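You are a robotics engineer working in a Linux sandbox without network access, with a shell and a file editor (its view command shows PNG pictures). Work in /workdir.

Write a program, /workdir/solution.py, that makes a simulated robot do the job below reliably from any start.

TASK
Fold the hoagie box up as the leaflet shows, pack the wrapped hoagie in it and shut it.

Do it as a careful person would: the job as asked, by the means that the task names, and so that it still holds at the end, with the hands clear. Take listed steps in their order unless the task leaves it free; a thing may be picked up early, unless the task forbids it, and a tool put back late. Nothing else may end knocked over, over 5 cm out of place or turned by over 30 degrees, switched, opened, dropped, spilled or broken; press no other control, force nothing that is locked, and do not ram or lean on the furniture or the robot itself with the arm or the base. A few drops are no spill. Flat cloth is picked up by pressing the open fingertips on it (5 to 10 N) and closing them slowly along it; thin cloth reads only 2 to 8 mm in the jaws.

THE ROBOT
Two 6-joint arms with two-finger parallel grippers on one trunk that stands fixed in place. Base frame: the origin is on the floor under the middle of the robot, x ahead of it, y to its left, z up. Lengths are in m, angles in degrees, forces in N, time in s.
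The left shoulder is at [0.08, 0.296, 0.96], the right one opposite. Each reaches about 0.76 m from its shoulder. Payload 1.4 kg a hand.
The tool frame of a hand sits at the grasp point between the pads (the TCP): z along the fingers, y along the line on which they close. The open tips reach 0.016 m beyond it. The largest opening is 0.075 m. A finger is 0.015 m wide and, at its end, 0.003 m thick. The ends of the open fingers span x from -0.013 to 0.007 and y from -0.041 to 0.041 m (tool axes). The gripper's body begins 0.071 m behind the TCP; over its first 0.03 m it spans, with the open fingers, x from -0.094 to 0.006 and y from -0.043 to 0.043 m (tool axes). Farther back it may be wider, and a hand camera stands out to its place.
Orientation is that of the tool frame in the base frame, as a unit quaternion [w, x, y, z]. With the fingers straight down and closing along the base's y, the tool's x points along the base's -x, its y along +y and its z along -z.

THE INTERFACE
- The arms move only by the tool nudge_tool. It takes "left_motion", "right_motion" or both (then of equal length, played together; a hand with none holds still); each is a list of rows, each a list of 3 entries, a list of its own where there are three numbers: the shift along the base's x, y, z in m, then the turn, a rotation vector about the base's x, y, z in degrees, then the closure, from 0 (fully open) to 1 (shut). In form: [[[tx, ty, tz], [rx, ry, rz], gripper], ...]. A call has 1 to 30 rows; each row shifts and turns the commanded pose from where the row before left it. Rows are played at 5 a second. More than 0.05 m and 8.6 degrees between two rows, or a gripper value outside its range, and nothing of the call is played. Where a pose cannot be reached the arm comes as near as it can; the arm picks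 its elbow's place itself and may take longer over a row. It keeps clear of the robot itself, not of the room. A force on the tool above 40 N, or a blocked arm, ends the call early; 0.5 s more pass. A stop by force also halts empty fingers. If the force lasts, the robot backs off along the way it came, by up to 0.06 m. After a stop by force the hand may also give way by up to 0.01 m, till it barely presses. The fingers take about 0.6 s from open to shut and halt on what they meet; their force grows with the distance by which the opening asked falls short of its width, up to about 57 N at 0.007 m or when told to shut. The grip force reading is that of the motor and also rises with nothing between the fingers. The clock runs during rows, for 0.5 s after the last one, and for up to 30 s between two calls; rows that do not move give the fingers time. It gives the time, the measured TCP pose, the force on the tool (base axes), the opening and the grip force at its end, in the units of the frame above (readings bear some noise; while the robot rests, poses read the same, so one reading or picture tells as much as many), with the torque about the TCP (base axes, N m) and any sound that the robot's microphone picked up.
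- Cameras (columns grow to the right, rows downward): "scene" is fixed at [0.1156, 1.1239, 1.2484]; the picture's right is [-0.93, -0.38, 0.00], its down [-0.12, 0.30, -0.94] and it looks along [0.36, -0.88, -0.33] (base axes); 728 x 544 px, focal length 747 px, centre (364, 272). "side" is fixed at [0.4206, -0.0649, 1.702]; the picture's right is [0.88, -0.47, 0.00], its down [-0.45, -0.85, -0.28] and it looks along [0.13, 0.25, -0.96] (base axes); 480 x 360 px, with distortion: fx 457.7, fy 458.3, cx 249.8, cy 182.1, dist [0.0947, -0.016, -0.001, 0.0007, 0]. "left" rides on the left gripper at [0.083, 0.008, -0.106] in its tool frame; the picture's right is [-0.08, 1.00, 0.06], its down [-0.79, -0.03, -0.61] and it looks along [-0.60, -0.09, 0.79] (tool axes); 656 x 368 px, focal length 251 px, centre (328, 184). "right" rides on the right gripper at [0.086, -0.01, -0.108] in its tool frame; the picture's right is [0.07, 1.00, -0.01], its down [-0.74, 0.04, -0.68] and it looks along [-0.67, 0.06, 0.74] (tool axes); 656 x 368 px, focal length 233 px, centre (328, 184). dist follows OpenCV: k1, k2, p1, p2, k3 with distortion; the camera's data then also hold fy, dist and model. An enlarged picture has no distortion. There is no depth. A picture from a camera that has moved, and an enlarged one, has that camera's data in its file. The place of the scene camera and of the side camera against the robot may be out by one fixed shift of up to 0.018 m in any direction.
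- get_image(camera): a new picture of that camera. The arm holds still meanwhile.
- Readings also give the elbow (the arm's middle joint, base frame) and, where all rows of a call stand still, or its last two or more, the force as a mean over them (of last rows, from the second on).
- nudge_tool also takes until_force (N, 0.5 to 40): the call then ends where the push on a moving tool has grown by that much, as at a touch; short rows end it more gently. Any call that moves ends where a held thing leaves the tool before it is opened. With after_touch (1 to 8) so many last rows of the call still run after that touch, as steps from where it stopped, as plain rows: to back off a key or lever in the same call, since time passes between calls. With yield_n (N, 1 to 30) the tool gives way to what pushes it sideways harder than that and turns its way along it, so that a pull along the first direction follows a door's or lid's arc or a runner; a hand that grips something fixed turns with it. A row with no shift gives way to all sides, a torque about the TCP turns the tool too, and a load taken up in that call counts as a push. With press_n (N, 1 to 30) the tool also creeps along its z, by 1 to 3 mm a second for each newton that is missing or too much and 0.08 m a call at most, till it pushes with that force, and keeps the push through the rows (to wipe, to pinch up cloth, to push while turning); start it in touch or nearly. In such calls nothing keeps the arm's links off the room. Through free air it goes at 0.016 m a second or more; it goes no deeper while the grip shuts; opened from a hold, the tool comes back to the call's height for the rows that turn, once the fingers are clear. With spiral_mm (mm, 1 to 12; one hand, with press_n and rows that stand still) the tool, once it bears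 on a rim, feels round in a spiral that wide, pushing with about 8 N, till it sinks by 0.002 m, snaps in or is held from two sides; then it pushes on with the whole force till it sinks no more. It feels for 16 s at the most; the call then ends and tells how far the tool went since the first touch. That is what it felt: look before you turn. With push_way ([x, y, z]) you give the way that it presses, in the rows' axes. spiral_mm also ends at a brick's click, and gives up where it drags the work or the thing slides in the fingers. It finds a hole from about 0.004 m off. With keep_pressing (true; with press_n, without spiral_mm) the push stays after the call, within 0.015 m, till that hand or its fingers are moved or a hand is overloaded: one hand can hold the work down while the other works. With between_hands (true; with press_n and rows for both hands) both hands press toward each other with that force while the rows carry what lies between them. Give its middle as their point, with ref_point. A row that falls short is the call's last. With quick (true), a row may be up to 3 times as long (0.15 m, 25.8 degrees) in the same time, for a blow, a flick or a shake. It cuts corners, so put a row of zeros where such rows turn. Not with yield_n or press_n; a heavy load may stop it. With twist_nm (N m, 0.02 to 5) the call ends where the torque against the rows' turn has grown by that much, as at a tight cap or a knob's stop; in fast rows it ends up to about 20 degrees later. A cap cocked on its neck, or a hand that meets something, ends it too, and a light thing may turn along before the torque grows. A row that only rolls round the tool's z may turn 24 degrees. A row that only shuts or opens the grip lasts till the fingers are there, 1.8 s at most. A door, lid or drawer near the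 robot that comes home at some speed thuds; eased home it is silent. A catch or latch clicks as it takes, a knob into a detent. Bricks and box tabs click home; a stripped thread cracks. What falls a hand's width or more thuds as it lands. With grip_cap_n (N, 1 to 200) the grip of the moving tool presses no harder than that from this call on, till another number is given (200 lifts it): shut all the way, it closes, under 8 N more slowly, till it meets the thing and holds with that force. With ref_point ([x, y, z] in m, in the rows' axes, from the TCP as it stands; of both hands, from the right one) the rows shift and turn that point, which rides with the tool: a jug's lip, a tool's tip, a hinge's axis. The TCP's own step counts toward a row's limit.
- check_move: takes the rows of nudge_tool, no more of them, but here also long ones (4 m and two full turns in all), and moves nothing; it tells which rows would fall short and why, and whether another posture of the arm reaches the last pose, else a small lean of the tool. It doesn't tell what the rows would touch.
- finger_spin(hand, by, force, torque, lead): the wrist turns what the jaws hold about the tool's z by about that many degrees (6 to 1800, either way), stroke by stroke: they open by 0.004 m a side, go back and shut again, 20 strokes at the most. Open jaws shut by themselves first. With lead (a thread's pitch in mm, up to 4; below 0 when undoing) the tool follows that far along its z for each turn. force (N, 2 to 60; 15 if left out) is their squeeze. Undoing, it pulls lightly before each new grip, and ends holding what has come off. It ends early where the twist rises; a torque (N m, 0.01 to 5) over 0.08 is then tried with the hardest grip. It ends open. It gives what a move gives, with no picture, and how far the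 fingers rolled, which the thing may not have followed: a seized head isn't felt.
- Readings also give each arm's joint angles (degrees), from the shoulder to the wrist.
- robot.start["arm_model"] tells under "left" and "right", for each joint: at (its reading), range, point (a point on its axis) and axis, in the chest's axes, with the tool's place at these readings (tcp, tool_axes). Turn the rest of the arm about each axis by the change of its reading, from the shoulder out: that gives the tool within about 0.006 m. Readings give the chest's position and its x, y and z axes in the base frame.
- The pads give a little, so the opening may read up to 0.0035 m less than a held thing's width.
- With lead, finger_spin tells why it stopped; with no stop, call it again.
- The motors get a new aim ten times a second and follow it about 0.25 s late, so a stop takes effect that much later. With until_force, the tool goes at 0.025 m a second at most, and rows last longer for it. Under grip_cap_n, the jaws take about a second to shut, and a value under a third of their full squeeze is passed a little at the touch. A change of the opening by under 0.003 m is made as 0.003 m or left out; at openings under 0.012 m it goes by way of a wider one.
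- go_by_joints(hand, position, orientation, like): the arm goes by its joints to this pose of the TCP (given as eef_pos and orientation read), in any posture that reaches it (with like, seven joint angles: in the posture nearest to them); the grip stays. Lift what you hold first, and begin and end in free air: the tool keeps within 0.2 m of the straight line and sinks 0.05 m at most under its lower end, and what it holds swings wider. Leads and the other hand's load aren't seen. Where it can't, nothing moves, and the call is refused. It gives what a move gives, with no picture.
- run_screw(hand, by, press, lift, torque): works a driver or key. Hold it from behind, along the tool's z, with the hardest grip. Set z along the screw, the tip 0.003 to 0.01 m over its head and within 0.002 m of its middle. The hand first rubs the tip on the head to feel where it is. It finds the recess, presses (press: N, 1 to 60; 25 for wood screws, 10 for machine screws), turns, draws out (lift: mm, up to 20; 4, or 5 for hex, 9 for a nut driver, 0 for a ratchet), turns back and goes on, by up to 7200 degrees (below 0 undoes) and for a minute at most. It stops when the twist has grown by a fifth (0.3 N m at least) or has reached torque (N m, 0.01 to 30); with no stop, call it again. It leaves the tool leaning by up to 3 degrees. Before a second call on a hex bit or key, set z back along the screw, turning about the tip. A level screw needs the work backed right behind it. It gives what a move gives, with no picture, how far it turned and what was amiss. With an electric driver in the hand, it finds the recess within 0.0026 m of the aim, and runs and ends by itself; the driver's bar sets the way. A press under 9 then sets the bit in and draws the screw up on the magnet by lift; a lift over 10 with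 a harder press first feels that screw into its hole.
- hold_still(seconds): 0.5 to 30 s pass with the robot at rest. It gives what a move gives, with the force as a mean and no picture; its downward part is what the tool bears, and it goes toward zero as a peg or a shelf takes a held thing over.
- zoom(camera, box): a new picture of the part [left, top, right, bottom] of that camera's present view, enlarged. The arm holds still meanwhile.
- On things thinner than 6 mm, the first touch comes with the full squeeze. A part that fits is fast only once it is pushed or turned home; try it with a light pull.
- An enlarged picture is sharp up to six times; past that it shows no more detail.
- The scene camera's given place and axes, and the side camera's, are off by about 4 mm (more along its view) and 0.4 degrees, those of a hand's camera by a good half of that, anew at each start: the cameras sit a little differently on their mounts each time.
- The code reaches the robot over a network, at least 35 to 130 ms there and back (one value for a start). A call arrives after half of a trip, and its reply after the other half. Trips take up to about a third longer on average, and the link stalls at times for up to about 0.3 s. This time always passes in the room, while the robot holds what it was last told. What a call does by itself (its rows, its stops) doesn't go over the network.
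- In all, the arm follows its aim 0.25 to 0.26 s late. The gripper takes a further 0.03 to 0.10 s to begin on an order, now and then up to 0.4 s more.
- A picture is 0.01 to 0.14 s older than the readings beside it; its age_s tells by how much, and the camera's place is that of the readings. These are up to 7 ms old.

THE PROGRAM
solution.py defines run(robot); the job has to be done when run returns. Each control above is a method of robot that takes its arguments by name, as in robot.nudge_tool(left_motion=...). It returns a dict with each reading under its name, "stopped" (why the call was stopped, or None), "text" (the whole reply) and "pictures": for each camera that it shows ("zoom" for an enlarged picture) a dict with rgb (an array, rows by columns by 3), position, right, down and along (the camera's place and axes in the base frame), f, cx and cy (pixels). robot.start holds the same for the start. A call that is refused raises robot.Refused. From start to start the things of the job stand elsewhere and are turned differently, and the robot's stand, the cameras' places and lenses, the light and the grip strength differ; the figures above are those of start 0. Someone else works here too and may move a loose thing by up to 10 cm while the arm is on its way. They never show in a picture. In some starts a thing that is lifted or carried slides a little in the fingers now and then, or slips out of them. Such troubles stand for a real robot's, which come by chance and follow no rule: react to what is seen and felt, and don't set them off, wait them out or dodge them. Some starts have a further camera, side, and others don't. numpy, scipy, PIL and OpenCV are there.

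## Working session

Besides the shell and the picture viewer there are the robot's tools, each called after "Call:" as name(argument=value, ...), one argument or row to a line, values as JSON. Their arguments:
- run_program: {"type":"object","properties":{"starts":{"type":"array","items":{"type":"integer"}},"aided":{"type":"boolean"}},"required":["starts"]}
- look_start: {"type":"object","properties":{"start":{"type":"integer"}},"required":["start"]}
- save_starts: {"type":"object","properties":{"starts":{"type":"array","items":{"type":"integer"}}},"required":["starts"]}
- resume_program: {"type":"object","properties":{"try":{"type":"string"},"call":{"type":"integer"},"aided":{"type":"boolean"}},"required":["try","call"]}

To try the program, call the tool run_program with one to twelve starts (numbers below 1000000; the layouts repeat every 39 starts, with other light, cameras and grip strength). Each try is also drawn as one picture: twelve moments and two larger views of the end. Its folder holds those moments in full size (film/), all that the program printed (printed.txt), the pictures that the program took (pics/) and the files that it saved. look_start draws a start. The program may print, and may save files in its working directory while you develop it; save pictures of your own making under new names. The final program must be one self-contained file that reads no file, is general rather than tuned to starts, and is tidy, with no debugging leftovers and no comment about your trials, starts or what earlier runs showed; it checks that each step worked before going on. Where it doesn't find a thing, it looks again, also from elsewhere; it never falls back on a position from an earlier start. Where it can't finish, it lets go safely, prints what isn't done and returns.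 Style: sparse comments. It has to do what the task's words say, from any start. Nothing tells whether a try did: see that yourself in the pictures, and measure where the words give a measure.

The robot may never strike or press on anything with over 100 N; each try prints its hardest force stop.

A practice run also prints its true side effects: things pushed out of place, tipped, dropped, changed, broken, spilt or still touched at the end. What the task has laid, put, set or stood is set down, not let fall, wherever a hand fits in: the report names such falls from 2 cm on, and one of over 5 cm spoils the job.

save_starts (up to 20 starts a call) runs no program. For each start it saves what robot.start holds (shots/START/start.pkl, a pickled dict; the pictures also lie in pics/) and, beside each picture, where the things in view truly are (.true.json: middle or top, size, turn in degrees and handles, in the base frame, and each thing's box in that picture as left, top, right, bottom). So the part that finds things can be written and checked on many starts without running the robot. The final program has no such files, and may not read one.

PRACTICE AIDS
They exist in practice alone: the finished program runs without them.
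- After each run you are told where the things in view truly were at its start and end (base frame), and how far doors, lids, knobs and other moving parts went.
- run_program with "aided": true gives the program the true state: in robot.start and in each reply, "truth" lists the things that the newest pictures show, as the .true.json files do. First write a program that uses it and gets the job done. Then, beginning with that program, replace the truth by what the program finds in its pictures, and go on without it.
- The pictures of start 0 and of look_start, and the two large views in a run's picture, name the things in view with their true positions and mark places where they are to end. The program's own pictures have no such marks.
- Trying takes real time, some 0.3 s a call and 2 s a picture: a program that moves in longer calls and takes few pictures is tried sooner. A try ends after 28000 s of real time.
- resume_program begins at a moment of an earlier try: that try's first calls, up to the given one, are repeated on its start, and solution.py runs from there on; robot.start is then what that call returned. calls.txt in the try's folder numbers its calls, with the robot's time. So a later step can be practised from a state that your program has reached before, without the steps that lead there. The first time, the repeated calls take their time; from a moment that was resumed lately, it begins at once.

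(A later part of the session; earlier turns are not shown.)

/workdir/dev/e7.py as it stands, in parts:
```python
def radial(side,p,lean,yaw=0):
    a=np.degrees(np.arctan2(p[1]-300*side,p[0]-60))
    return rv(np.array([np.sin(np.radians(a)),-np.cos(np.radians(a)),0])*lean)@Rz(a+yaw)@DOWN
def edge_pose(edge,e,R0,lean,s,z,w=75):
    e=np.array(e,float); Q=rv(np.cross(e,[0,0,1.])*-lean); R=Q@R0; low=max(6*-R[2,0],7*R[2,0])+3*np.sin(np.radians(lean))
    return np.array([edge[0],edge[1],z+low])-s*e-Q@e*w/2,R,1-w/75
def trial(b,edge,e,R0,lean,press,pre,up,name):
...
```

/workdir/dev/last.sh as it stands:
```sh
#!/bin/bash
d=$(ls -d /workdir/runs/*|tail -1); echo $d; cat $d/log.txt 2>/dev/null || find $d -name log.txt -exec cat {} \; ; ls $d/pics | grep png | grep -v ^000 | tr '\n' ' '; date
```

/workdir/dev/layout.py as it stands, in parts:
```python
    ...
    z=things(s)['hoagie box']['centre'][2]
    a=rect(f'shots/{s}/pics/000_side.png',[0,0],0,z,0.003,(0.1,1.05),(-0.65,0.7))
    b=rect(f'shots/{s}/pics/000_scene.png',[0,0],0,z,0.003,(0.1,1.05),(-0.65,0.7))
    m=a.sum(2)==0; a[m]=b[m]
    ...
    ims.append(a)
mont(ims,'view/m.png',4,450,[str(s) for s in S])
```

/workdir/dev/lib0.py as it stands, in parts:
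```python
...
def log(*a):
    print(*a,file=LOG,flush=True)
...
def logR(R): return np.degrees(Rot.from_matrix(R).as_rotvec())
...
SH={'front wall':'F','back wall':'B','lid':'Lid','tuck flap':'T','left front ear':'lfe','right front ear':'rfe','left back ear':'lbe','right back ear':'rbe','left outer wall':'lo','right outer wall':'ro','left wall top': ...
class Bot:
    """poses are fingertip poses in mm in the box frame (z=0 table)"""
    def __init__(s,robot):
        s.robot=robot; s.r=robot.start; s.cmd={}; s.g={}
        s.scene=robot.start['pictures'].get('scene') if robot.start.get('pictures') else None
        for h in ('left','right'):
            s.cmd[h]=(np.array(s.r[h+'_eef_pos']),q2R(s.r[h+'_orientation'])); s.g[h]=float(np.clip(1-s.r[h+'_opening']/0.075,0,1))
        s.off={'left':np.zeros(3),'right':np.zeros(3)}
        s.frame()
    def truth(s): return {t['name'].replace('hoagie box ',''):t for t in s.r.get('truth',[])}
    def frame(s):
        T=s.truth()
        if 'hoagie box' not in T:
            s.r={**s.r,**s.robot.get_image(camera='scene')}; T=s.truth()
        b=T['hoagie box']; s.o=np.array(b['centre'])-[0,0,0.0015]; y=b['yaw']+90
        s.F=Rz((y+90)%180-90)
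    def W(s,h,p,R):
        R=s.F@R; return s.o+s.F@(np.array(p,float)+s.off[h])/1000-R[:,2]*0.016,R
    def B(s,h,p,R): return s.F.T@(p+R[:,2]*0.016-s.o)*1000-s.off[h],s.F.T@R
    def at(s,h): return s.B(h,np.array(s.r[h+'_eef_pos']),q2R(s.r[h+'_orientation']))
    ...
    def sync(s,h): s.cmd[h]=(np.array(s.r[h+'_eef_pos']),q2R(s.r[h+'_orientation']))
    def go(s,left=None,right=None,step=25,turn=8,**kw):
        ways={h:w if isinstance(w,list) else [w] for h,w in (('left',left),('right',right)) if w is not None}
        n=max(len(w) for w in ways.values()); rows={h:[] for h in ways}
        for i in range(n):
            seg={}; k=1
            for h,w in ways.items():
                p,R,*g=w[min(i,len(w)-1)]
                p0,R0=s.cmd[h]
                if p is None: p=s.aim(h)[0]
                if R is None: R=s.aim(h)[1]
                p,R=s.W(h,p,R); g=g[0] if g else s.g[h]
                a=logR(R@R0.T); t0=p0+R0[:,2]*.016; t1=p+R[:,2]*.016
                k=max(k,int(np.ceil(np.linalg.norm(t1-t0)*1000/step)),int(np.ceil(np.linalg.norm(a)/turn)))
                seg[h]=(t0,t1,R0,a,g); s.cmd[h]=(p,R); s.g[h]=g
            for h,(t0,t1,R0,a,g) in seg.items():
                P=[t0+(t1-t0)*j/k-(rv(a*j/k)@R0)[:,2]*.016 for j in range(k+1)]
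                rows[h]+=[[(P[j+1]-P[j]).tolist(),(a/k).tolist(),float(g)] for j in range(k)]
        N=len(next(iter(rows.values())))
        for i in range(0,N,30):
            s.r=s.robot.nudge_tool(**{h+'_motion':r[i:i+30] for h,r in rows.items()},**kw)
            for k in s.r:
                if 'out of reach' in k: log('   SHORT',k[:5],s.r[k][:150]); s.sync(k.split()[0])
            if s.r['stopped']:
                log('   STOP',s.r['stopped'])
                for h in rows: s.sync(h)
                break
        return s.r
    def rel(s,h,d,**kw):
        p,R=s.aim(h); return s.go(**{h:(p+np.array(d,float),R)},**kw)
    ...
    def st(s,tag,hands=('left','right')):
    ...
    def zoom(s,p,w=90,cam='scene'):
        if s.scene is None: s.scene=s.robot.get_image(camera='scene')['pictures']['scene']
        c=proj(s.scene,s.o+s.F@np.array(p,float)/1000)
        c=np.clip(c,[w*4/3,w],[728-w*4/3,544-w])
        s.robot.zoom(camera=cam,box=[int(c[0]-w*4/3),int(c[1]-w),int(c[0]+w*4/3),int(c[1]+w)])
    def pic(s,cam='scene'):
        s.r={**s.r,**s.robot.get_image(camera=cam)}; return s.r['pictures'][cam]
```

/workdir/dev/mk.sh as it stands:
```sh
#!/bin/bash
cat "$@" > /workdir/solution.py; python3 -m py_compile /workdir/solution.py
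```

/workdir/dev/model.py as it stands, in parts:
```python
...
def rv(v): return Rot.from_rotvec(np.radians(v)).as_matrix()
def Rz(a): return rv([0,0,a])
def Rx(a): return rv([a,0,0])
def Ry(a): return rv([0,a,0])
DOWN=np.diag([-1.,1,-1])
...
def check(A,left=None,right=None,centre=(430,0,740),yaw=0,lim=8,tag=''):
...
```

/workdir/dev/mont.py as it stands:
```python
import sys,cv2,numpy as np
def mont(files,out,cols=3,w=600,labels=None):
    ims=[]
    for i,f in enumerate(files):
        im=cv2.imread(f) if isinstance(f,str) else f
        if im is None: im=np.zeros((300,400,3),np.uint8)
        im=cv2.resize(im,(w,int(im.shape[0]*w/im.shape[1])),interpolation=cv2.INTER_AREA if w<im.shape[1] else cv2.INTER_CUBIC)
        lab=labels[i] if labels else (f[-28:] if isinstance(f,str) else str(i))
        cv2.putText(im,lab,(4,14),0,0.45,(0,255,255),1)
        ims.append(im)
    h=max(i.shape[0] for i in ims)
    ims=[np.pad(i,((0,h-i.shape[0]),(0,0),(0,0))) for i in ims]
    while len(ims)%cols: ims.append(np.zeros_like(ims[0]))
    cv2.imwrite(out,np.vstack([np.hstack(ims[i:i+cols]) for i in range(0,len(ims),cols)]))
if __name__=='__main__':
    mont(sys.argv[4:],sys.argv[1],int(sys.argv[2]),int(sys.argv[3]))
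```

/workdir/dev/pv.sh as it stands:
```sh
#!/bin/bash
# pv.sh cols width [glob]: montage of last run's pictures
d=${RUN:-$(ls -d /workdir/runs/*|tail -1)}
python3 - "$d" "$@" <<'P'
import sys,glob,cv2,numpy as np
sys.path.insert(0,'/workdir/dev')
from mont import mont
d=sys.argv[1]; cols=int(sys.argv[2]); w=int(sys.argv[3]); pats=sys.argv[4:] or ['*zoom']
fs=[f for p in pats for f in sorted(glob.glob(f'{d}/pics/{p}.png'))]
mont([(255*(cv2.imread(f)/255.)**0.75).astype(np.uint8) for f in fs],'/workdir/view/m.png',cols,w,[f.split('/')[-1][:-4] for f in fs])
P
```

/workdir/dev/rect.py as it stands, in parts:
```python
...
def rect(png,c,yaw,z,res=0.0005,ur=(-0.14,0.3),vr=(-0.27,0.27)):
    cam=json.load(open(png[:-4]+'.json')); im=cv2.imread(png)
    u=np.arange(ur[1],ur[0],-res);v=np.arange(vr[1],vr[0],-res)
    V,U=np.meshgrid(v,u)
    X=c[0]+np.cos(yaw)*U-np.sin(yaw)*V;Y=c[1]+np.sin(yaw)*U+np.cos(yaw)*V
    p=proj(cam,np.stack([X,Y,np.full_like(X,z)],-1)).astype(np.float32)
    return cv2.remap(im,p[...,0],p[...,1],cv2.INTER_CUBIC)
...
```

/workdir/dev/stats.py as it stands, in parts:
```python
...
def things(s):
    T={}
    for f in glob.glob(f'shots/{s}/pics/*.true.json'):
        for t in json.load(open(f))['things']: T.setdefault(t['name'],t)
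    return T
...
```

Call:
run_program(
  starts=[10],
  aided=true,
)

```text
start 10: the program ran to its end; ended at 149 s after 112 calls; force stops 1, the hardest at 40 N; side effects: none; picture: runs/020_start10/film.png
truly, at the start (base frame, m): hoagie box middle [0.439, 0.093, 0.732], turned -92.0 degrees; wrapped hoagie middle [0.616, -0.139, 0.753], turned -10.0 degrees; hoagie box inside top [0.443, 0.093, 0.733], turned -92.0 degrees; hoagie box right front ear middle [0.353, -0.04, 0.732], turned to -0.0 degrees (shut 90.0, open 0.0); hoagie box right inner wall middle [0.432, -0.12, 0.732], turned to 0.0 degrees (shut 90.0, open 0.0); hoagie box right wall top middle [0.433, -0.087, 0.732], turned to 0.0 degrees (shut 90.0, open 0.0); hoagie box right outer wall middle [0.435, -0.053, 0.732], turned to 0.0 degrees (shut 90.0, open 0.0); hoagie box left front ear middle [0.362, 0.231, 0.732], turned to -0.0 degrees (shut 90.0, open 0.0); hoagie box front wall middle [0.357, 0.096, 0.732], turned to -0.0 degrees (shut 90.0, open 0.0); hoagie box left outer wall middle [0.444, 0.24, 0.732], turned to -0.0 degrees (shut 90.0, open 0.0); hoagie box right back ear middle [0.516, -0.045, 0.732], turned to 0.0 degrees (shut 90.0, open 0.0); hoagie box left wall top middle [0.445, 0.273, 0.732], turned to 0.0 degrees (shut 90.0, open 0.0); hoagie box left inner wall middle [0.446, 0.307, 0.732], turned to 0.0 degrees (shut 90.0, open 0.0); hoagie box left back ear middle [0.525, 0.226, 0.732], turned to 0.0 degrees (shut 90.0, open 0.0); hoagie box back wall middle [0.522, 0.09, 0.732], turned to -0.0 degrees (shut 90.0, open 0.0); hoagie box right lid wing middle [0.6, -0.039, 0.732], turned to 0.0 degrees (shut 90.0, open 0.0)
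truly, at the end (base frame, m): hoagie box middle [0.494, 0.063, 0.732], turned -99.0 degrees; wrapped hoagie middle [0.616, -0.14, 0.753], turned -10.0 degrees; hoagie box inside top [0.498, 0.062, 0.733], turned -99.0 degrees; hoagie box left front ear middle [0.436, 0.21, 0.732], turned to 0.2 degrees (shut 90.0, open 0.0); hoagie box front wall middle [0.413, 0.076, 0.732], turned to -0.0 degrees (shut 90.0, open 0.0); hoagie box left outer wall middle [0.518, 0.207, 0.732], turned to -0.0 degrees (shut 90.0, open 0.0); hoagie box left wall top middle [0.524, 0.24, 0.732], turned to 0.0 degrees (shut 90.0, open 0.0); hoagie box back wall middle [0.576, 0.049, 0.732], turned to 0.0 degrees (shut 90.0, open 0.0); hoagie box left inner wall middle [0.529, 0.273, 0.732], turned to 0.0 degrees (shut 90.0, open 0.0); hoagie box right outer wall middle [0.47, -0.082, 0.732], turned to 0.0 degrees (shut 90.0, open 0.0); hoagie box right front ear middle [0.391, -0.058, 0.732], turned to 0.0 degrees (shut 90.0, open 0.0); hoagie box right back ear middle [0.552, -0.085, 0.732], turned to -0.0 degrees (shut 90.0, open 0.0); hoagie box left back ear middle [0.597, 0.183, 0.732], turned to 0.0 degrees (shut 90.0, open 0.0); hoagie box lid middle [0.656, 0.035, 0.732], turned to 0.0 degrees (shut 90.0, open 0.0); hoagie box right wall top middle [0.464, -0.115, 0.732], turned to -0.0 degrees (shut 90.0, open 0.0); hoagie box right inner wall middle [0.459, -0.148, 0.732], turned to -0.0 degrees (shut 90.0, open 0.0)
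truly, parts that move: hoagie box right front ear turns from 90 (shut) to 0 (open) degrees: -0 at the start, -0 to -0 on the way, 0 at the end; hoagie box right inner wall turns from 90 (shut) to 0 (open) degrees: 0 at the start, 0 to 0 on the way, -0 at the end; hoagie box right wall top turns from 90 (shut) to 0 (open) degrees: 0 at the start, 0 to 0 on the way, -0 at the end; hoagie box right outer wall turns from 90 (shut) to 0 (open) degrees: 0 at the start, 0 to 0 on the way, 0 at the end; hoagie box left front ear turns from 90 (shut) to 0 (open) degrees: -0 at the start, -0 to 0.8 on the way, 0.2 at the end; hoagie box front wall turns from 90 (shut) to 0 (open) degrees: -0 at the start, -0 to 1.3 on the way, -0 at the end; hoagie box left outer wall turns from 90 (shut) to 0 (open) degrees: -0 at the start, -0 to -0 on the way, -0 at the end; hoagie box right back ear turns from 90 (shut) to 0 (open) degrees: 0 at the start, 0 to 0 on the way, -0 at the end
```

```bash
cd /workdir; dev/last.sh
```

```text
/workdir/runs/020_start10
hold t5 R[ 38.5 -33.1   8.1] d[-18.5 -16.9 -43.1] f[-4.4 -3.8 11.1] |  | box[16.5 14.6  1.5] y-92 t0
['F'] lean18 press4 pre12: z0 -0.9 in s0.5 z-2.6 f2.0 up s9.4 z11.4 f-2.0 -> [-0.0]  box[2.  1.1 1.5]
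['F'] lean18 press4 pre22: z0 -2.3 in s5.1 z-3.4 f4.3 up s16.5 z10.1 f0.1 -> [-0.0]  box[4.9 2.2 1.5]
['F'] lean18 press10 pre22: z0 -4.0 in s-6.7 z-7.9 f7.6 up s12.2 z10.5 f-0.3 -> [-0.0]  box[1.9 1.1 1.5]
['F'] lean18 press0 pre22: z0 1.3 in s20.9 z1.9 f0.5 up s18.6 z11.7 f-0.3 -> [-0.0]  box[0.  0.  1.5]
['F'] lean18 press4 pre32: z0 -1.8 in s7.9 z-6.3 f3.8 up s25.4 z9.6 f-0.1 -> [0.0]  box[9.8 2.7 1.5]
['F'] lean10 press4 pre12: z0 -2.5 in s-2.2 z-5.2 f2.0 up s10.7 z12.0 f-2.4 -> [0.0]  box[2.  0.3 1.5]
['F'] lean10 press4 pre22: z0 -2.0 in s2.3 z-5.7 f3.2 up s16.4 z9.7 f1.9 -> [0.1]  box[4.8 1.9 1.5]
['F'] lean10 press10 pre22: z0 -3.7 in s-9.5 z-8.0 f6.2 up s14.3 z10.4 f-1.3 -> [0.2]  box[1.9 0.4 1.5]
['F'] lean10 press0 pre22: z0 1.0 in s21.1 z0.9 f2.9 up s17.9 z10.2 f1.7 -> [0.2]  box[0.  0.  1.5]
['F'] lean10 press4 pre32: z0 -2.2 in s6.5 z-7.1 f3.8 up s23.9 z10.9 f-1.9 -> [1.3]  box[ 7.3 -0.2  1.5]
['F'] lean26 press4 pre12: z0 -1.5 in s-8.1 z-5.6 f6.6 up s6.0 z9.3 f-1.0 -> [0.8]  box[-0.3  1.   1.5]
['F'] lean26 press4 pre22: z0 -0.9 in s5.4 z-5.1 f4.7 up s13.3 z10.1 f-0.1 -> [1.1]  box[4.1 0.3 1.5]
   STOP stopped in row 3 (left hand): the force on the tool passed its limit at 40 N (the readings are from after the stop); the commanded pose is now the measured one
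['F'] lean26 press10 pre22: z0 -2.7 in s-9.0 z-8.4 f11.4 up s8.9 z4.2 f2.7 -> [0.9]  box[1.9 0.7 1.5]
['F'] lean26 press0 pre22: z0 -0.4 in s21.3 z0.7 f0.8 up s19.1 z9.5 f0.5 -> [-0.0]  box[3.2 0.1 1.5]
['F'] lean26 press4 pre32: z0 -2.5 in s-6.8 z-9.3 f10.8 up s22.4 z7.1 f-0.7 -> [-0.0]  box[ 2.2 -0.3  1.5]
['lfe', 'F'] lean18 press4 pre7: z0 -0.5 in s-7.0 z-1.1 f2.9 up s3.7 z5.7 f1.6 -> [-0.0, 0.1]  box[0.  0.  1.5]
['lfe', 'F'] lean18 press4 pre14: z0 -0.6 in s-3.6 z-1.8 f3.4 up s9.5 z3.1 f-0.3 -> [-0.0, 0.2]  box[-0.4 -4.5  1.5]
['lfe', 'F'] lean18 press10 pre14: z0 -1.1 in s-11.2 z-3.4 f3.5 up s9.8 z5.5 f1.8 -> [-0.0, 0.2]  box[ 0.8 -5.   1.5]
['lfe', 'F'] lean18 press0 pre14: z0 2.0 in s4.0 z-0.6 f1.7 up s8.0 z5.9 f0.8 -> [-0.0, 0.0]  box[ 0.3 -4.1  1.5]
['lfe', 'F'] lean10 press4 pre7: z0 0.1 in s-2.8 z-2.0 f3.0 up s2.9 z5.1 f-0.7 -> [-0.0, 0.0]  box[0.  0.  1.5]
['lfe', 'F'] lean10 press4 pre14: z0 -1.6 in s2.3 z-2.5 f2.6 up s10.8 z6.0 f-0.4 -> [-0.0, 0.5]  box[ 0.8 -6.   1.5]
['lfe', 'F'] lean10 press10 pre14: z0 -2.3 in s-8.6 z-4.9 f4.0 up s9.1 z6.2 f0.5 -> [-0.0, 0.8]  box[ 0.1 -4.1  1.5]
['lfe', 'F'] lean10 press0 pre14: z0 3.2 in s8.4 z-1.1 f0.9 up s10.9 z5.6 f0.5 -> [-0.0, 0.1]  box[ 2.5 -5.5  1.5]
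['lfe', 'F'] lean26 press4 pre7: z0 1.3 in s-6.2 z0.6 f2.7 up s1.8 z4.3 f0.4 -> [-0.0, 0.1]  box[0.  0.  1.5]
['lfe', 'F'] lean26 press4 pre14: z0 0.7 in s-5.4 z-0.6 f4.4 up s11.8 z4.1 f-0.3 -> [-0.0, 0.1]  box[ 1.  -8.   1.5]
['lfe', 'F'] lean26 press10 pre14: z0 0.9 in s-10.4 z-1.1 f5.2 up s10.7 z4.6 f0.9 -> [-0.0, 0.2]  box[ 0.3 -6.1  1.5]
['lfe', 'F'] lean26 press0 pre14: z0 2.0 in s-1.2 z0.4 f4.7 up s10.5 z6.6 f0.8 -> [-0.0, 0.2]  box[-0.2 -4.1  1.5]
004_side.png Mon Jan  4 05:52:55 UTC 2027
```

```bash
cd /workdir
cat dev/rect.py
```

```text
import json,cv2,numpy as np
def proj(cam,P):
    P=np.asarray(P,float)-np.array(cam['position'])
    x=P@np.array(cam['right']);y=P@np.array(cam['down']);z=P@np.array(cam['along'])
    x=x/z;y=y/z
    if 'dist' in cam:
        k1,k2,p1,p2,k3=cam['dist']; r2=x*x+y*y; k=1+k1*r2+k2*r2**2+k3*r2**3
        x,y=x*k+2*p1*x*y+p2*(r2+2*x*x),y*k+p1*(r2+2*y*y)+2*p2*x*y
    return np.stack([cam['cx']+cam['f']*x,cam['cy']+cam.get('fy',cam['f'])*y],-1)
def rect(png,c,yaw,z,res=0.0005,ur=(-0.14,0.3),vr=(-0.27,0.27)):
    cam=json.load(open(png[:-4]+'.json')); im=cv2.imread(png)
    u=np.arange(ur[1],ur[0],-res);v=np.arange(vr[1],vr[0],-res)
    V,U=np.meshgrid(v,u)
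    X=c[0]+np.cos(yaw)*U-np.sin(yaw)*V;Y=c[1]+np.sin(yaw)*U+np.cos(yaw)*V
    p=proj(cam,np.stack([X,Y,np.full_like(X,z)],-1)).astype(np.float32)
    return cv2.remap(im,p[...,0],p[...,1],cv2.INTER_CUBIC)
if __name__=='__main__':
    im=rect('runs/003_start9/pics/010_zoom.png',[0.408,0.237],np.radians(-15),0.7385,res=0.0004)
    im=np.clip(im*1.5,0,255).astype(np.uint8)
    for i in range(0,im.shape[0],125): cv2.line(im,(0,i),(20,i),(0,255,0)); cv2.putText(im,str(round(300-i*0.4)),(22,i+4),0,0.4,(0,255,0))
    for i in range(50,im.shape[1],125): cv2.line(im,(i,0),(i,20),(0,255,0)); cv2.putText(im,str(round(270-i*0.4)),(i-10,32),0,0.4,(0,255,0))
    cv2.imwrite('view/r.png',im)
```

```bash
cd /workdir; cat > dev/lay2.py <<'P'
import sys; sys.path.insert(0,'dev')
from rect import *; from stats import things
from mont import mont
ims=[]
for s in map(int,sys.argv[1:]):
    z=things(s)['hoagie box']['centre'][2]-.0015
    im=rect(f'shots/{s}/pics/000_side.png',[0,0],0,z,res=0.002,ur=(0.1,1.0),vr=(-0.6,0.6))
    im2=rect(f'shots/{s}/pics/000_scene.png',[0,0],0,z,res=0.002,ur=(0.1,1.0),vr=(-0.6,0.6))
    for i in (im,im2):
        i[:]=(255*(i/255.)**.75)
        for x in range(2,10): cv2.line(i,(0,int((1-x/10)/.002)),(600,int((1-x/10)/.002)),(0,255,0),1) if x<5 else None; cv2.putText(i,str(x/10),(2,int((1-x/10)/.002)),0,.4,(0,255,255))
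        cv2.line(i,(300,0),(300,450),(0,255,0),1); cv2.putText(i,str(s),(280,20),0,.6,(0,255,255))
    ims+=[im,im2]
cv2.imwrite('view/m.png',np.vstack([np.hstack(ims[0::2]),np.hstack(ims[1::2])]))
P
python3 dev/lay2.py 10 12 17
```

```text
(no output)
```

View /workdir/view/m.png

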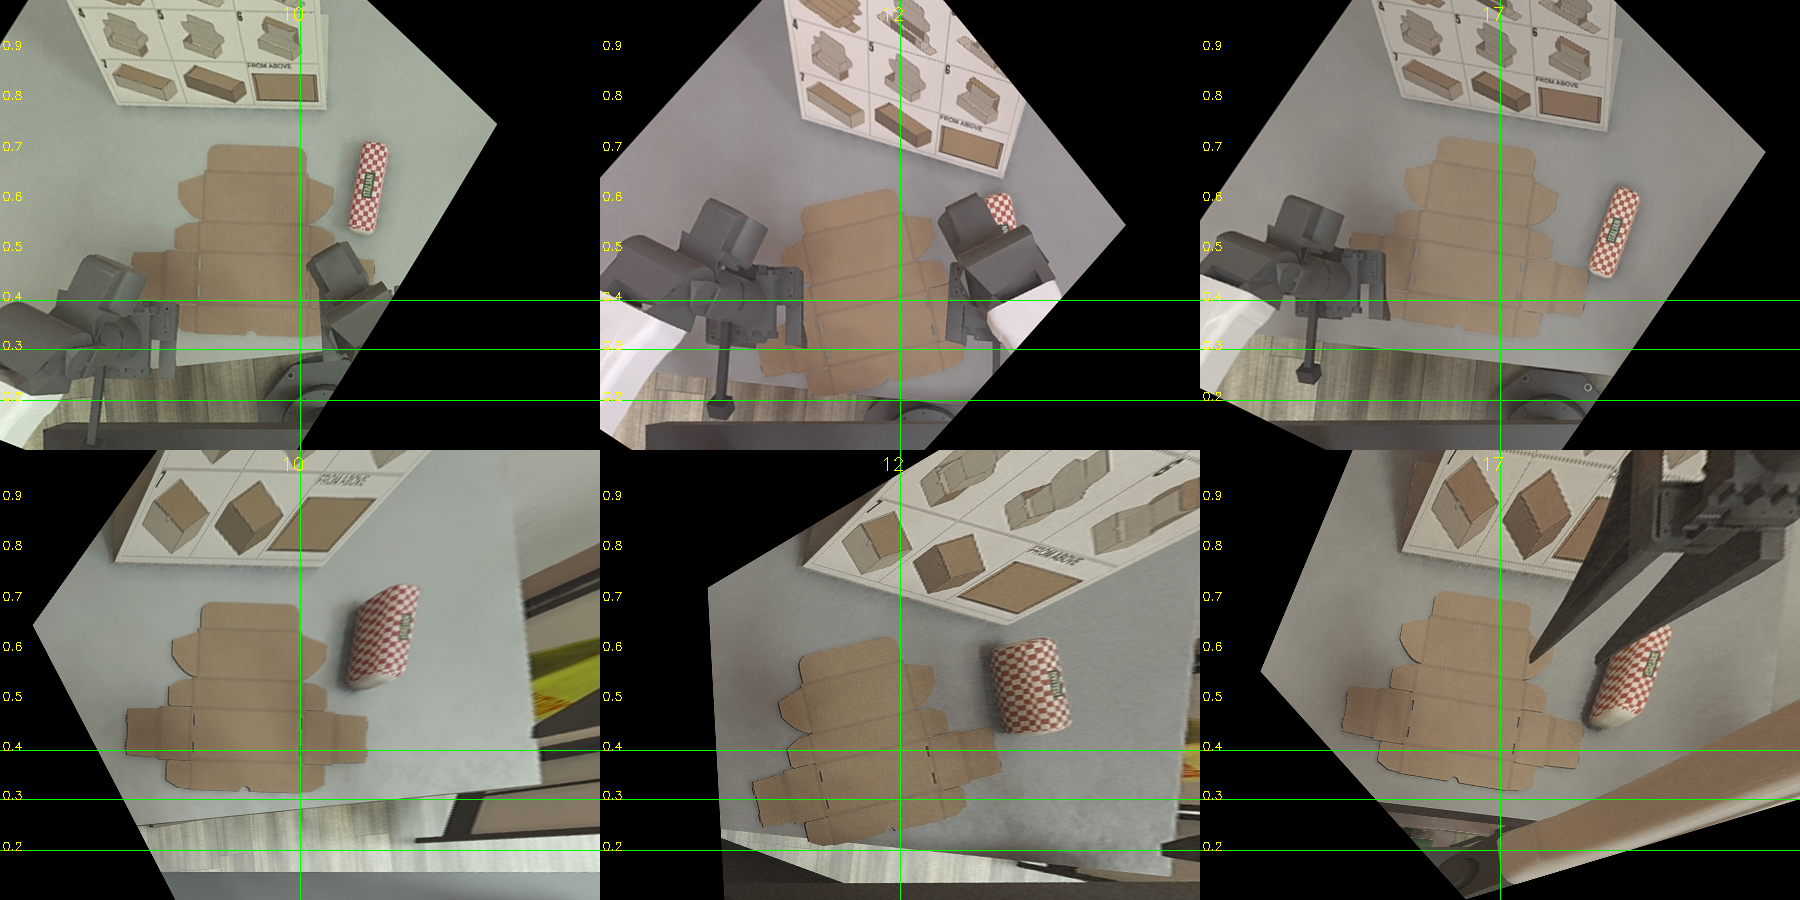

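```bash
cd /workdir; cat > dev/kin.py <<'P'
STIFF = np.array([80, 80, 80, 10, 10, 10.0])
MIR = np.diag([1., -1, 1])
SIDE = {'left': 1, 'right': -1}
UP = np.array([0, 0, 1.])


def arm_axes(side, tip, R):
    z = R[:, 2]
    wrist = tip - 182 * z - 44 * R[:, 0]
    foot = np.array([60, 300 * side, 960.])
    e = (wrist - foot) * [1, 1, 0]
    e /= np.linalg.norm(e)
    n = np.cross(UP, e)
    d = z - n * (z @ n)
    d /= np.linalg.norm(d)
    p4, p2 = wrist - 74 * d, foot + 20 * e
    L = min(np.linalg.norm(p4 - p2), 515)
    a = np.arctan2((p4 - p2)[2], (p4 - p2) @ e) + np.arccos((264 ** 2 + L * L - 252.3 ** 2) / (528 * L))
    p3 = p2 + 264 * (e * np.cos(a) + UP * np.sin(a))
    return np.array([foot, p2, p3, p4, wrist, wrist]), np.array([UP, n, n, n, np.cross(n, d), z])


def loaded(side, tip, R, force):
    """The aim at which the soft arm, held at this pose, pushes with this force."""
    pts, axes = arm_axes(side, tip, R)
    dq = np.cross(axes, tip - pts) @ force / 1000 / STIFF
    for c, a, q in list(zip(pts, axes, dq))[::-1]:
        Q = rv(a * np.degrees(q))
        tip, R = c + Q @ (tip - c), Q @ R
    return tip, R
P
python3 - <<'P'
s=open('/workdir/dev/lib0.py').read()
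s=s.replace("""                p,R=s.W(h,p,R); g=g[0] if g else s.g[h]
""","""                p,R=s.W(h,p,R)
                if len(g)>1:
                    p,R=loaded(SIDE[h],p*1000+16*R[:,2],R,s.F@np.array(g[1],float)); p=p/1000-.016*R[:,2]
                g=g[0] if g else s.g[h]
""")
s=s.replace("""                for h in rows: s.sync(h)
                break
""","""                for h in rows: s.sync(h)
                break
        REC.append({h:(s.cmd[h],{k[len(h)+1:]:v for k,v in s.r.items() if k.startswith(h+'_')}) for h in SIDE}); pickle.dump(REC,open('rec.pkl','wb'))
""")
s=s.replace("class Bot:","REC=[]\nclass Bot:")
s=s.replace("""        b=T['hoagie box']; s.o=np.array(b['centre'])-[0,0,0.0015]; y=b['yaw']+90
""","""        b=T['hoagie box']; s.o=np.array(b['centre'])-[0,0,0.0015]; y=b['yaw']+90
        pv=[T[k+' outer wall']['pivot'] for k in ('left','right') if k+' outer wall' in T]
        if len(pv)==2: d=np.subtract(*pv); y=np.degrees(np.arctan2(-d[0],d[1]))
""")
s+='''
def radial(side,p,lean,yaw=0):
    a=np.degrees(np.arctan2(p[1]-300*side,p[0]-60))
    return rv(np.array([np.sin(np.radians(a)),-np.cos(np.radians(a)),0])*lean)@Rz(a+yaw)@DOWN
def cs(a): return np.cos(np.radians(a)),np.sin(np.radians(a))
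'''
open('/workdir/dev/lib0.py','w').write(s)
P
cat > dev/e8.py <<'P'
def drag(b,x,y,yaw,pts=((0,140),(0,-140)),N=4,lean=15,Rs=None):
    o1=np.array([x,y,b.o[2]]); F1=Rz(yaw); W={}
    for h,p in zip(('left','right'),pts):
        p=np.array([*p,3.]); q=b.F.T@((o1-b.o)*1000+F1@p)
        R=b.F.T@radial(SIDE[h],b.o*1000+b.F@(p+q)/2,lean) if Rs is None else Rs[h]
        W[h]=(p,q,R)
    b.go(**{h:[(p+[0,0,60],R,1),(p+[0,0,8],R,1)] for h,(p,q,R) in W.items()})
    b.go(**{h:(p,R,1,[0,0,-N]) for h,(p,q,R) in W.items()},step=6); b.st('drag down')
    a0={h:b.at(h)[0]-W[h][0] for h in W}; cor={h:np.zeros(3) for h in W}
    for it in range(3):
        b.go(**{h:(q+cor[h]+a0[h]*[1,1,0],R,1,(q-p)/np.linalg.norm(q-p)*N*.5+[0,0,-N]) for h,(p,q,R) in W.items()},step=10); b.st('  drag')
        e={h:(W[h][1]+a0[h]-b.at(h)[0])*[1,1,0] for h in W}
        if max(np.linalg.norm(v) for v in e.values())<4: break
        for h in W: cor[h]+=e[h]*.8
    b.go(**{h:[(b.at(h)[0]+[0,0,4],R,1),(b.at(h)[0]+[0,0,70],R,1)] for h,(p,q,R) in W.items()}); b.pic('side'); b.frame(); log('box',b.o*1000,logR(b.F)[2])
RB=Ry(-10)@Rx(-50)@DOWN
def lidp(th,r=122,v=95,d=6):
    c,s=cs(th); return [52.5+r*c+d*s,v,1.5+r*s-d*c]
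HOLD=Ry(-10)@Rx(15)@Rz(90)@DOWN
def run(robot):
    b=Bot(robot); b.pic('side'); b.frame()
    drag(b,0.287+0.070,0.06,6)
    RP=Ry(10)@Rz(90)@DOWN
    b.go(right=[([-102,-30,60],RP,1),([-102,-30,8],RP,1)],left=[([120,220,90],RB,1),([175,200,30],RB,1)])
    for z in (-4,-10):
        b.go(right=([-102,-30,z],RP,1),step=5); b.st('seesaw',['right'])
    b.zoom([50,0,30],130)
    b.go(left=[([175,170,15],RB,1),([175,130,15],RB,1)]); b.st('under',['left'])
    b.go(right=[([-100,-30,30],RP,1),([-10,-30,60],HOLD,1),([-10,-30,10],HOLD,1)]); b.st('rest',['left'])
    b.go(right=([-10,-30,3],HOLD,1,[0,0,-14]),step=8); b.st('hold')
    b.go(left=[([175,115,20],RB,1),(lidp(15),RB,1)],step=10); b.st('in',['left'])
    b.zoom([50,0,30],130)
    b.go(left=[(lidp(t),RB,1) for t in (30,45,60)],step=15); b.st('60',['left'])
    b.go(left=[(lidp(t),RB,1) for t in (75,90,100)],step=15); b.st('100')
    b.zoom([50,0,60],130)
    b.go(left=[(lidp(t),RB,1) for t in (80,60,40)]+[(lidp(40,v=200),RB,1)],step=15); b.st('off',[])
    b.go(right=([-10,-30,80],HOLD,1)); b.st('end',[])
P
python3 - <<'P'
import sys; sys.path.insert(0,'dev')
from model import *
def cs(a): return np.cos(np.radians(a)),np.sin(np.radians(a))
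exec(open('dev/e8.py').read())
for cen in ((357,60,732),(275,0,740),(450,0,740)):
  check({},right=([-102,-30,-10],Ry(10)@Rz(90)@DOWN,1),centre=cen,lim=-1,tag='seesaw')
  for t in (5,45,100): check({'B':t,'lw':40*(t<50)},left=(lidp(t),RB,1),right=([-10,-30,3],HOLD,1),centre=cen,lim=5,tag=t)
P
dev/mk.sh dev/lib0.py dev/kin.py dev/e8.py
```

```text
seesaw R:L424 j456[ 48   9 -32] f+/table-10 f-/table-11
5 L:L462 j456[ 35 -50  -1] f+/Lid0 f+/lw0 f-/Lid0 f-/lw0 | R:L372 j456[ 18   2 -39] f+/base0 f-/base0
45 L:L432 j456[ 38 -50  -1] f+/Lid0 f+/lw0 f-/Lid0 f-/lw0 | R:L372 j456[ 18   2 -39] f+/base0 f-/base0
100 L:L335 j456[ 30 -50  -1] f+/Lid0 f+/lw0 f-/Lid0 f-/lw0 | R:L372 j456[ 18   2 -39] f+/base0 f-/base0
seesaw R:L332 j456[ 33   9 -25] f+/table-10 f+/stand12 f-/table-11 f-/stand23 body/stand0 cam/stand27
5 L:L373 j456[  8 -48 -13] f+/Lid0 f+/lw0 f-/Lid0 f-/lw0 | R:L276 j456[  6   0 -34] f+/base0 f-/base0
45 L:L345 j456[ 15 -47 -14] f+/Lid0 f+/lw0 f-/Lid0 f-/lw0 | R:L276 j456[  6   0 -34] f+/base0 f-/base0
100 L:L250 j456[ 10 -46 -19] f+/Lid0 f+/lw0 f-/Lid0 f-/lw0 | R:L276 j456[  6   0 -34] f+/base0 f-/base0
seesaw R:L438 j456[ 54   7 -46] f+/table-10 f-/table-11
5 L:IK!L550 j456 f+/Lid0 f+/lw0 f-/Lid0 f-/lw0 | R:L397 j456[ 24   6 -53] f+/base0 f-/base0
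45 L:IK!L521 j456 f+/Lid0 f+/lw0 f-/Lid0 f-/lw0 | R:L397 j456[ 24   6 -53] f+/base0 f-/base0
100 L:L422 j456[ 34 -48 -12] f+/Lid0 f+/lw0 f-/Lid0 f-/lw0 | R:L397 j456[ 24   6 -53] f+/base0 f-/base0
```

Call:
run_program(
  starts=[10],
  aided=true,
)

```text
start 10: the program ran to its end; ended at 35 s after 21 calls; force stops 0; side effects: none; picture: runs/021_start10/film.png
truly, at the start (base frame, m): hoagie box middle [0.439, 0.093, 0.732], turned -92.0 degrees; wrapped hoagie middle [0.616, -0.139, 0.753], turned -10.0 degrees; hoagie box inside top [0.443, 0.093, 0.733], turned -92.0 degrees; hoagie box right front ear middle [0.353, -0.04, 0.732], turned to -0.0 degrees (shut 90.0, open 0.0); hoagie box right inner wall middle [0.432, -0.12, 0.732], turned to 0.0 degrees (shut 90.0, open 0.0); hoagie box right wall top middle [0.433, -0.087, 0.732], turned to 0.0 degrees (shut 90.0, open 0.0); hoagie box right outer wall middle [0.435, -0.053, 0.732], turned to 0.0 degrees (shut 90.0, open 0.0); hoagie box left front ear middle [0.362, 0.231, 0.732], turned to -0.0 degrees (shut 90.0, open 0.0); hoagie box front wall middle [0.357, 0.096, 0.732], turned to -0.0 degrees (shut 90.0, open 0.0); hoagie box left outer wall middle [0.444, 0.24, 0.732], turned to -0.0 degrees (shut 90.0, open 0.0); hoagie box right back ear middle [0.516, -0.045, 0.732], turned to 0.0 degrees (shut 90.0, open 0.0); hoagie box left wall top middle [0.445, 0.273, 0.732], turned to 0.0 degrees (shut 90.0, open 0.0); hoagie box left inner wall middle [0.446, 0.307, 0.732], turned to 0.0 degrees (shut 90.0, open 0.0); hoagie box left back ear middle [0.525, 0.226, 0.732], turned to 0.0 degrees (shut 90.0, open 0.0); hoagie box back wall middle [0.522, 0.09, 0.732],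 turned to -0.0 degrees (shut 90.0, open 0.0); hoagie box right lid wing middle [0.6, -0.039, 0.732], turned to 0.0 degrees (shut 90.0, open 0.0)
truly, at the end (base frame, m): hoagie box middle [0.372, 0.063, 0.732], turned -88.0 degrees; wrapped hoagie middle [0.616, -0.139, 0.753], turned -10.0 degrees; hoagie box inside top [0.376, 0.063, 0.733], turned -88.0 degrees; hoagie box front wall middle [0.289, 0.06, 0.732], turned to 0.0 degrees (shut 90.0, open 0.0); hoagie box left lid wing middle [0.533, 0.194, 0.732], turned to 0.0 degrees (shut 90.0, open 0.0); hoagie box left back ear middle [0.45, 0.2, 0.732], turned to 0.0 degrees (shut 90.0, open 0.0); hoagie box back wall middle [0.455, 0.065, 0.732], turned to 0.0 degrees (shut 90.0, open 0.0); hoagie box right outer wall middle [0.376, -0.084, 0.732], turned to -0.0 degrees (shut 90.0, open 0.0); hoagie box right front ear middle [0.294, -0.075, 0.732], turned to 0.0 degrees (shut 90.0, open 0.0); hoagie box left inner wall middle [0.366, 0.276, 0.732], turned to 0.0 degrees (shut 90.0, open 0.0); hoagie box right back ear middle [0.457, -0.071, 0.732], turned to 0.0 degrees (shut 90.0, open 0.0); hoagie box left wall top middle [0.367, 0.243, 0.732], turned to 0.1 degrees (shut 90.0, open 0.0); hoagie box right wall top middle [0.377, -0.118, 0.732], turned to 0.1 degrees (shut 90.0, open 0.0); hoagie box left outer wall middle [0.368, 0.209, 0.732], turned to 0.0 degrees (shut 90.0, open 0.0); hoagie box lid middle [0.536, 0.067, 0.732], turned to -0.0 degrees (shut 90.0, open 0.0); hoagie box left front ear middle [0.286, 0.196, 0.732], turned to 0.0 degrees (shut 90.0, open 0.0)
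truly, parts that move: hoagie box right front ear turns from 90 (shut) to 0 (open) degrees: -0 at the start, -0 to -0 on the way, 0 at the end; hoagie box right inner wall turns from 90 (shut) to 0 (open) degrees: 0 at the start, 0 to 0 on the way, -0 at the end; hoagie box right wall top turns from 90 (shut) to 0 (open) degrees: 0 at the start, 0 to 0.1 on the way, 0.1 at the end; hoagie box right outer wall turns from 90 (shut) to 0 (open) degrees: 0 at the start, 0 to 0 on the way, -0 at the end; hoagie box left front ear turns from 90 (shut) to 0 (open) degrees: -0 at the start, -0 to -0 on the way, 0 at the end; hoagie box front wall turns from 90 (shut) to 0 (open) degrees: -0 at the start, -0.1 to -0 on the way, 0 at the end; hoagie box left outer wall turns from 90 (shut) to 0 (open) degrees: -0 at the start, -0 to -0 on the way, 0 at the end; hoagie box right back ear turns from 90 (shut) to 0 (open) degrees: 0 at the start, 0 to 0 on the way, 0 at the end
```

```bash
cd /workdir; dev/last.sh; dev/pv.sh 3 520
```

```text
/workdir/runs/021_start10
drag down t5 L[ -4.5 141.3   3.2] d[-6.6  0.4 -9.1] f[-0.6  0.3  4.8] R[  -1.4 -144.8    5.5] d[ -8.5  -2.3 -14.5] f[-1.5 -0.7  5.1] |  | box[0.  0.  1.5] y-92 t0
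  drag t8 L[-101.5  104.3    3.6] d[-28.7   2.8  -8.6] f[1.5 0.  3.8] R[ -56.9 -172.5    5.7] d[-31.9 -23.6 -15.2] f[2.5 2.5 4.2] |  | box[-60.3 -24.8   1.5] y-87 t0
  drag t9 L[-106.3  103.7    3.5] d[-26.    3.6  -8.4] f[ 0.5 -0.2  4.2] R[ -62.4 -176.6    5.6] d[-31.7 -24.6 -14.8] f[3.2 2.7 4. ] |  | box[-64.2 -25.9   1.5] y-87 t0
box [374.   69.  730.5] 3.221040215500494
seesaw t15 R[-99.4 -28.9   6.6] d[ -2.6  -1.1 -10.6] f[-0.  -0.7  2.2] |  | box[0.  0.  1.5] y-87 t0
seesaw t16 R[-99.5 -28.5   6.2] d[ -2.5  -1.5 -16.2] f[-1.2 -1.6  7. ] |  | box[0.  0.  1.5] y-87 t0
under t18 L[178.5 133.8  15.6] d[-3.5 -3.8 -0.6] f[0.3 0.6 1.1] |  | box[-1.3 -4.9  1.5] y-88 t0
rest t20 L[178.3 133.5  15.7] d[-3.3 -3.5 -0.7] f[1.2 0.6 1.1] |  | box[-1.3 -4.9  1.5] y-88 t0
hold t23 L[178.3 133.5  15.7] d[-3.3 -3.5 -0.7] f[ 1.4  0.6 -0.1] R[-16.1 -32.4   4.9] d[-35.1 -34.3 -44.3] f[-0.7 -0.7 15.4] |  | box[-1.3 -4.9  1.5] y-88 t0
in t24 L[170.8  96.   24.2] d[ 1.1 -1.   3.1] f[ 1.8 -0.5 -0.4] |  | box[-1.3 -4.9  1.5] y-89 t0
60 t27 L[120.3  95.8 102. ] d[-1.6 -0.8  2.2] f[ 1.  -0.4 -1. ] |  | box[-1.3 -4.9  1.5] y-89 t0
100 t29 L[ 37.5  95.4 121.7] d[-0.3 -0.4  1. ] f[ 1.5 -0.4 -0.5] R[-16.1 -32.5   4.9] d[-35.1 -34.2 -44.3] f[-1.7 -0.2 14.9] |  | box[-1.3 -4.9  1.5] y-89 t0
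off t33 |  | box[-1.3 -4.9  1.5] y-89 t0
end t35 |  | box[-2.3 -5.9  1.5] y-88 t0
001_side.png 009_side.png 014_zoom.png 020_zoom.png 024_zoom.png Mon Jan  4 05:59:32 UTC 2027
```

View /workdir/view/m.png

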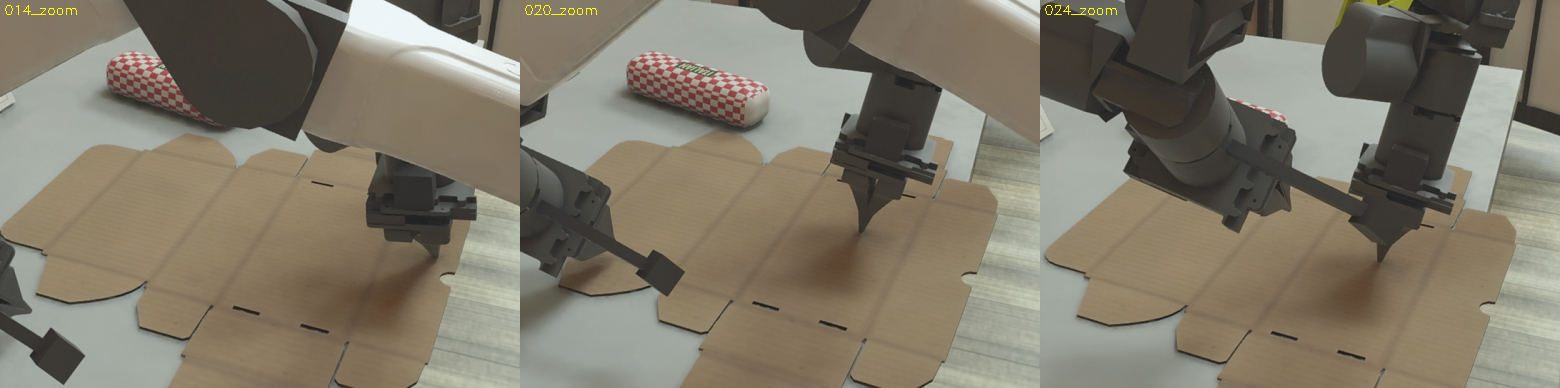

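```bash
cd /workdir; python3 - <<'P'
import sys; sys.path.insert(0,'dev')
from rect import *
im=rect('runs/021_start10/pics/009_side.png',[0,0],0,0.7305,res=0.001,ur=(0.2,0.45),vr=(-0.3,0.35))
im2=rect('runs/021_start10/pics/020_zoom.png',[0,0],0,0.7305,res=0.001,ur=(0.2,0.45),vr=(-0.3,0.35))
for i in (im,im2):
  for x in (0.25,0.3,0.35): cv2.line(i,(0,int((.45-x)/.001)),(650,int((.45-x)/.001)),(0,255,0),1)
  cv2.line(i,(350,0),(350,250),(0,255,0),1)
cv2.imwrite('view/m.png',np.hstack([im,im2]))
P
python3 - <<'P'
s=open('/workdir/dev/e8.py').read()
s=s.replace("    drag(b,0.287+0.070,0.06,6)\n","    drag(b,0.335,0.06,6); drag(b,0.343,0.06,6)\n")
open('/workdir/dev/e8.py','w').write(s)
P
dev/mk.sh dev/lib0.py dev/kin.py dev/e8.py
```

```text
(no output)
```

View /workdir/view/m.png

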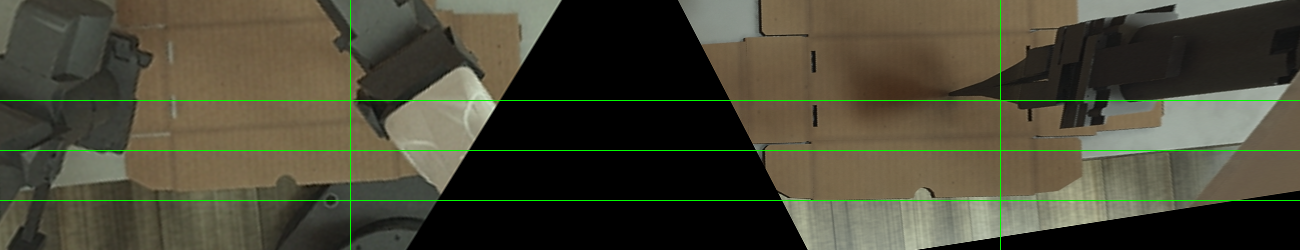

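Call:
run_program(
  starts=[10],
  aided=true,
)

```text
start 10: the program ran to its end; ended at 43 s after 27 calls; force stops 0; side effects: none; picture: runs/022_start10/film.png
truly, at the start (base frame, m): hoagie box middle [0.439, 0.093, 0.732], turned -92.0 degrees; wrapped hoagie middle [0.616, -0.139, 0.753], turned -10.0 degrees; hoagie box inside top [0.443, 0.093, 0.733], turned -92.0 degrees; hoagie box right front ear middle [0.353, -0.04, 0.732], turned to -0.0 degrees (shut 90.0, open 0.0); hoagie box right inner wall middle [0.432, -0.12, 0.732], turned to 0.0 degrees (shut 90.0, open 0.0); hoagie box right wall top middle [0.433, -0.087, 0.732], turned to 0.0 degrees (shut 90.0, open 0.0); hoagie box right outer wall middle [0.435, -0.053, 0.732], turned to 0.0 degrees (shut 90.0, open 0.0); hoagie box left front ear middle [0.362, 0.231, 0.732], turned to -0.0 degrees (shut 90.0, open 0.0); hoagie box front wall middle [0.357, 0.096, 0.732], turned to -0.0 degrees (shut 90.0, open 0.0); hoagie box left outer wall middle [0.444, 0.24, 0.732], turned to -0.0 degrees (shut 90.0, open 0.0); hoagie box right back ear middle [0.516, -0.045, 0.732], turned to 0.0 degrees (shut 90.0, open 0.0); hoagie box left wall top middle [0.445, 0.273, 0.732], turned to 0.0 degrees (shut 90.0, open 0.0); hoagie box left inner wall middle [0.446, 0.307, 0.732], turned to 0.0 degrees (shut 90.0, open 0.0); hoagie box left back ear middle [0.525, 0.226, 0.732], turned to 0.0 degrees (shut 90.0, open 0.0); hoagie box back wall middle [0.522, 0.09, 0.732], turned to -0.0 degrees (shut 90.0, open 0.0); hoagie box right lid wing middle [0.6, -0.039, 0.732], turned to 0.0 degrees (shut 90.0, open 0.0)
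truly, at the end (base frame, m): hoagie box middle [0.349, 0.054, 0.732], turned -91.0 degrees; wrapped hoagie middle [0.617, -0.14, 0.753], turned -10.0 degrees; hoagie box inside top [0.353, 0.054, 0.733], turned -91.0 degrees; hoagie box front wall middle [0.266, 0.055, 0.732], turned to 0.0 degrees (shut 90.0, open 0.0); hoagie box back wall middle [0.432, 0.053, 0.732], turned to 0.1 degrees (shut 90.0, open 0.0); hoagie box left back ear middle [0.432, 0.188, 0.732], turned to 0.0 degrees (shut 90.0, open 0.0); hoagie box left lid wing middle [0.515, 0.175, 0.743], turned to 29.3 degrees (shut 90.0, open 0.0); hoagie box left inner wall middle [0.352, 0.267, 0.732], turned to -0.0 degrees (shut 90.0, open 0.0); hoagie box right outer wall middle [0.347, -0.093, 0.732], turned to 0.2 degrees (shut 90.0, open 0.0); hoagie box left wall top middle [0.352, 0.234, 0.732], turned to 0.0 degrees (shut 90.0, open 0.0); hoagie box right front ear middle [0.265, -0.08, 0.732], turned to 0.8 degrees (shut 90.0, open 0.0); hoagie box right back ear middle [0.428, -0.083, 0.732], turned to 0.0 degrees (shut 90.0, open 0.0); hoagie box left outer wall middle [0.351, 0.2, 0.732], turned to 0.0 degrees (shut 90.0, open 0.0); hoagie box right wall top middle [0.346, -0.126, 0.732], turned to 0.1 degrees (shut 90.0, open 0.0); hoagie box lid middle [0.513, 0.051, 0.732], turned to -0.1 degrees (shut 90.0, open 0.0); hoagie box left front ear middle [0.269, 0.191, 0.732], turned to 0.0 degrees (shut 90.0, open 0.0)
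truly, parts that move: hoagie box right front ear turns from 90 (shut) to 0 (open) degrees: -0 at the start, -0 to 0.8 on the way, 0.8 at the end; hoagie box right inner wall turns from 90 (shut) to 0 (open) degrees: 0 at the start, 0 to 0 on the way, 0 at the end; hoagie box right wall top turns from 90 (shut) to 0 (open) degrees: 0 at the start, 0 to 0.1 on the way, 0.1 at the end; hoagie box right outer wall turns from 90 (shut) to 0 (open) degrees: 0 at the start, 0 to 0.2 on the way, 0.2 at the end; hoagie box left front ear turns from 90 (shut) to 0 (open) degrees: -0 at the start, -0 to -0 on the way, 0 at the end; hoagie box front wall turns from 90 (shut) to 0 (open) degrees: -0 at the start, -2.5 to -0 on the way, 0 at the end; hoagie box left outer wall turns from 90 (shut) to 0 (open) degrees: -0 at the start, -0.2 to -0 on the way, 0 at the end; hoagie box right back ear turns from 90 (shut) to 0 (open) degrees: 0 at the start, 0 to 0 on the way, 0 at the end
```

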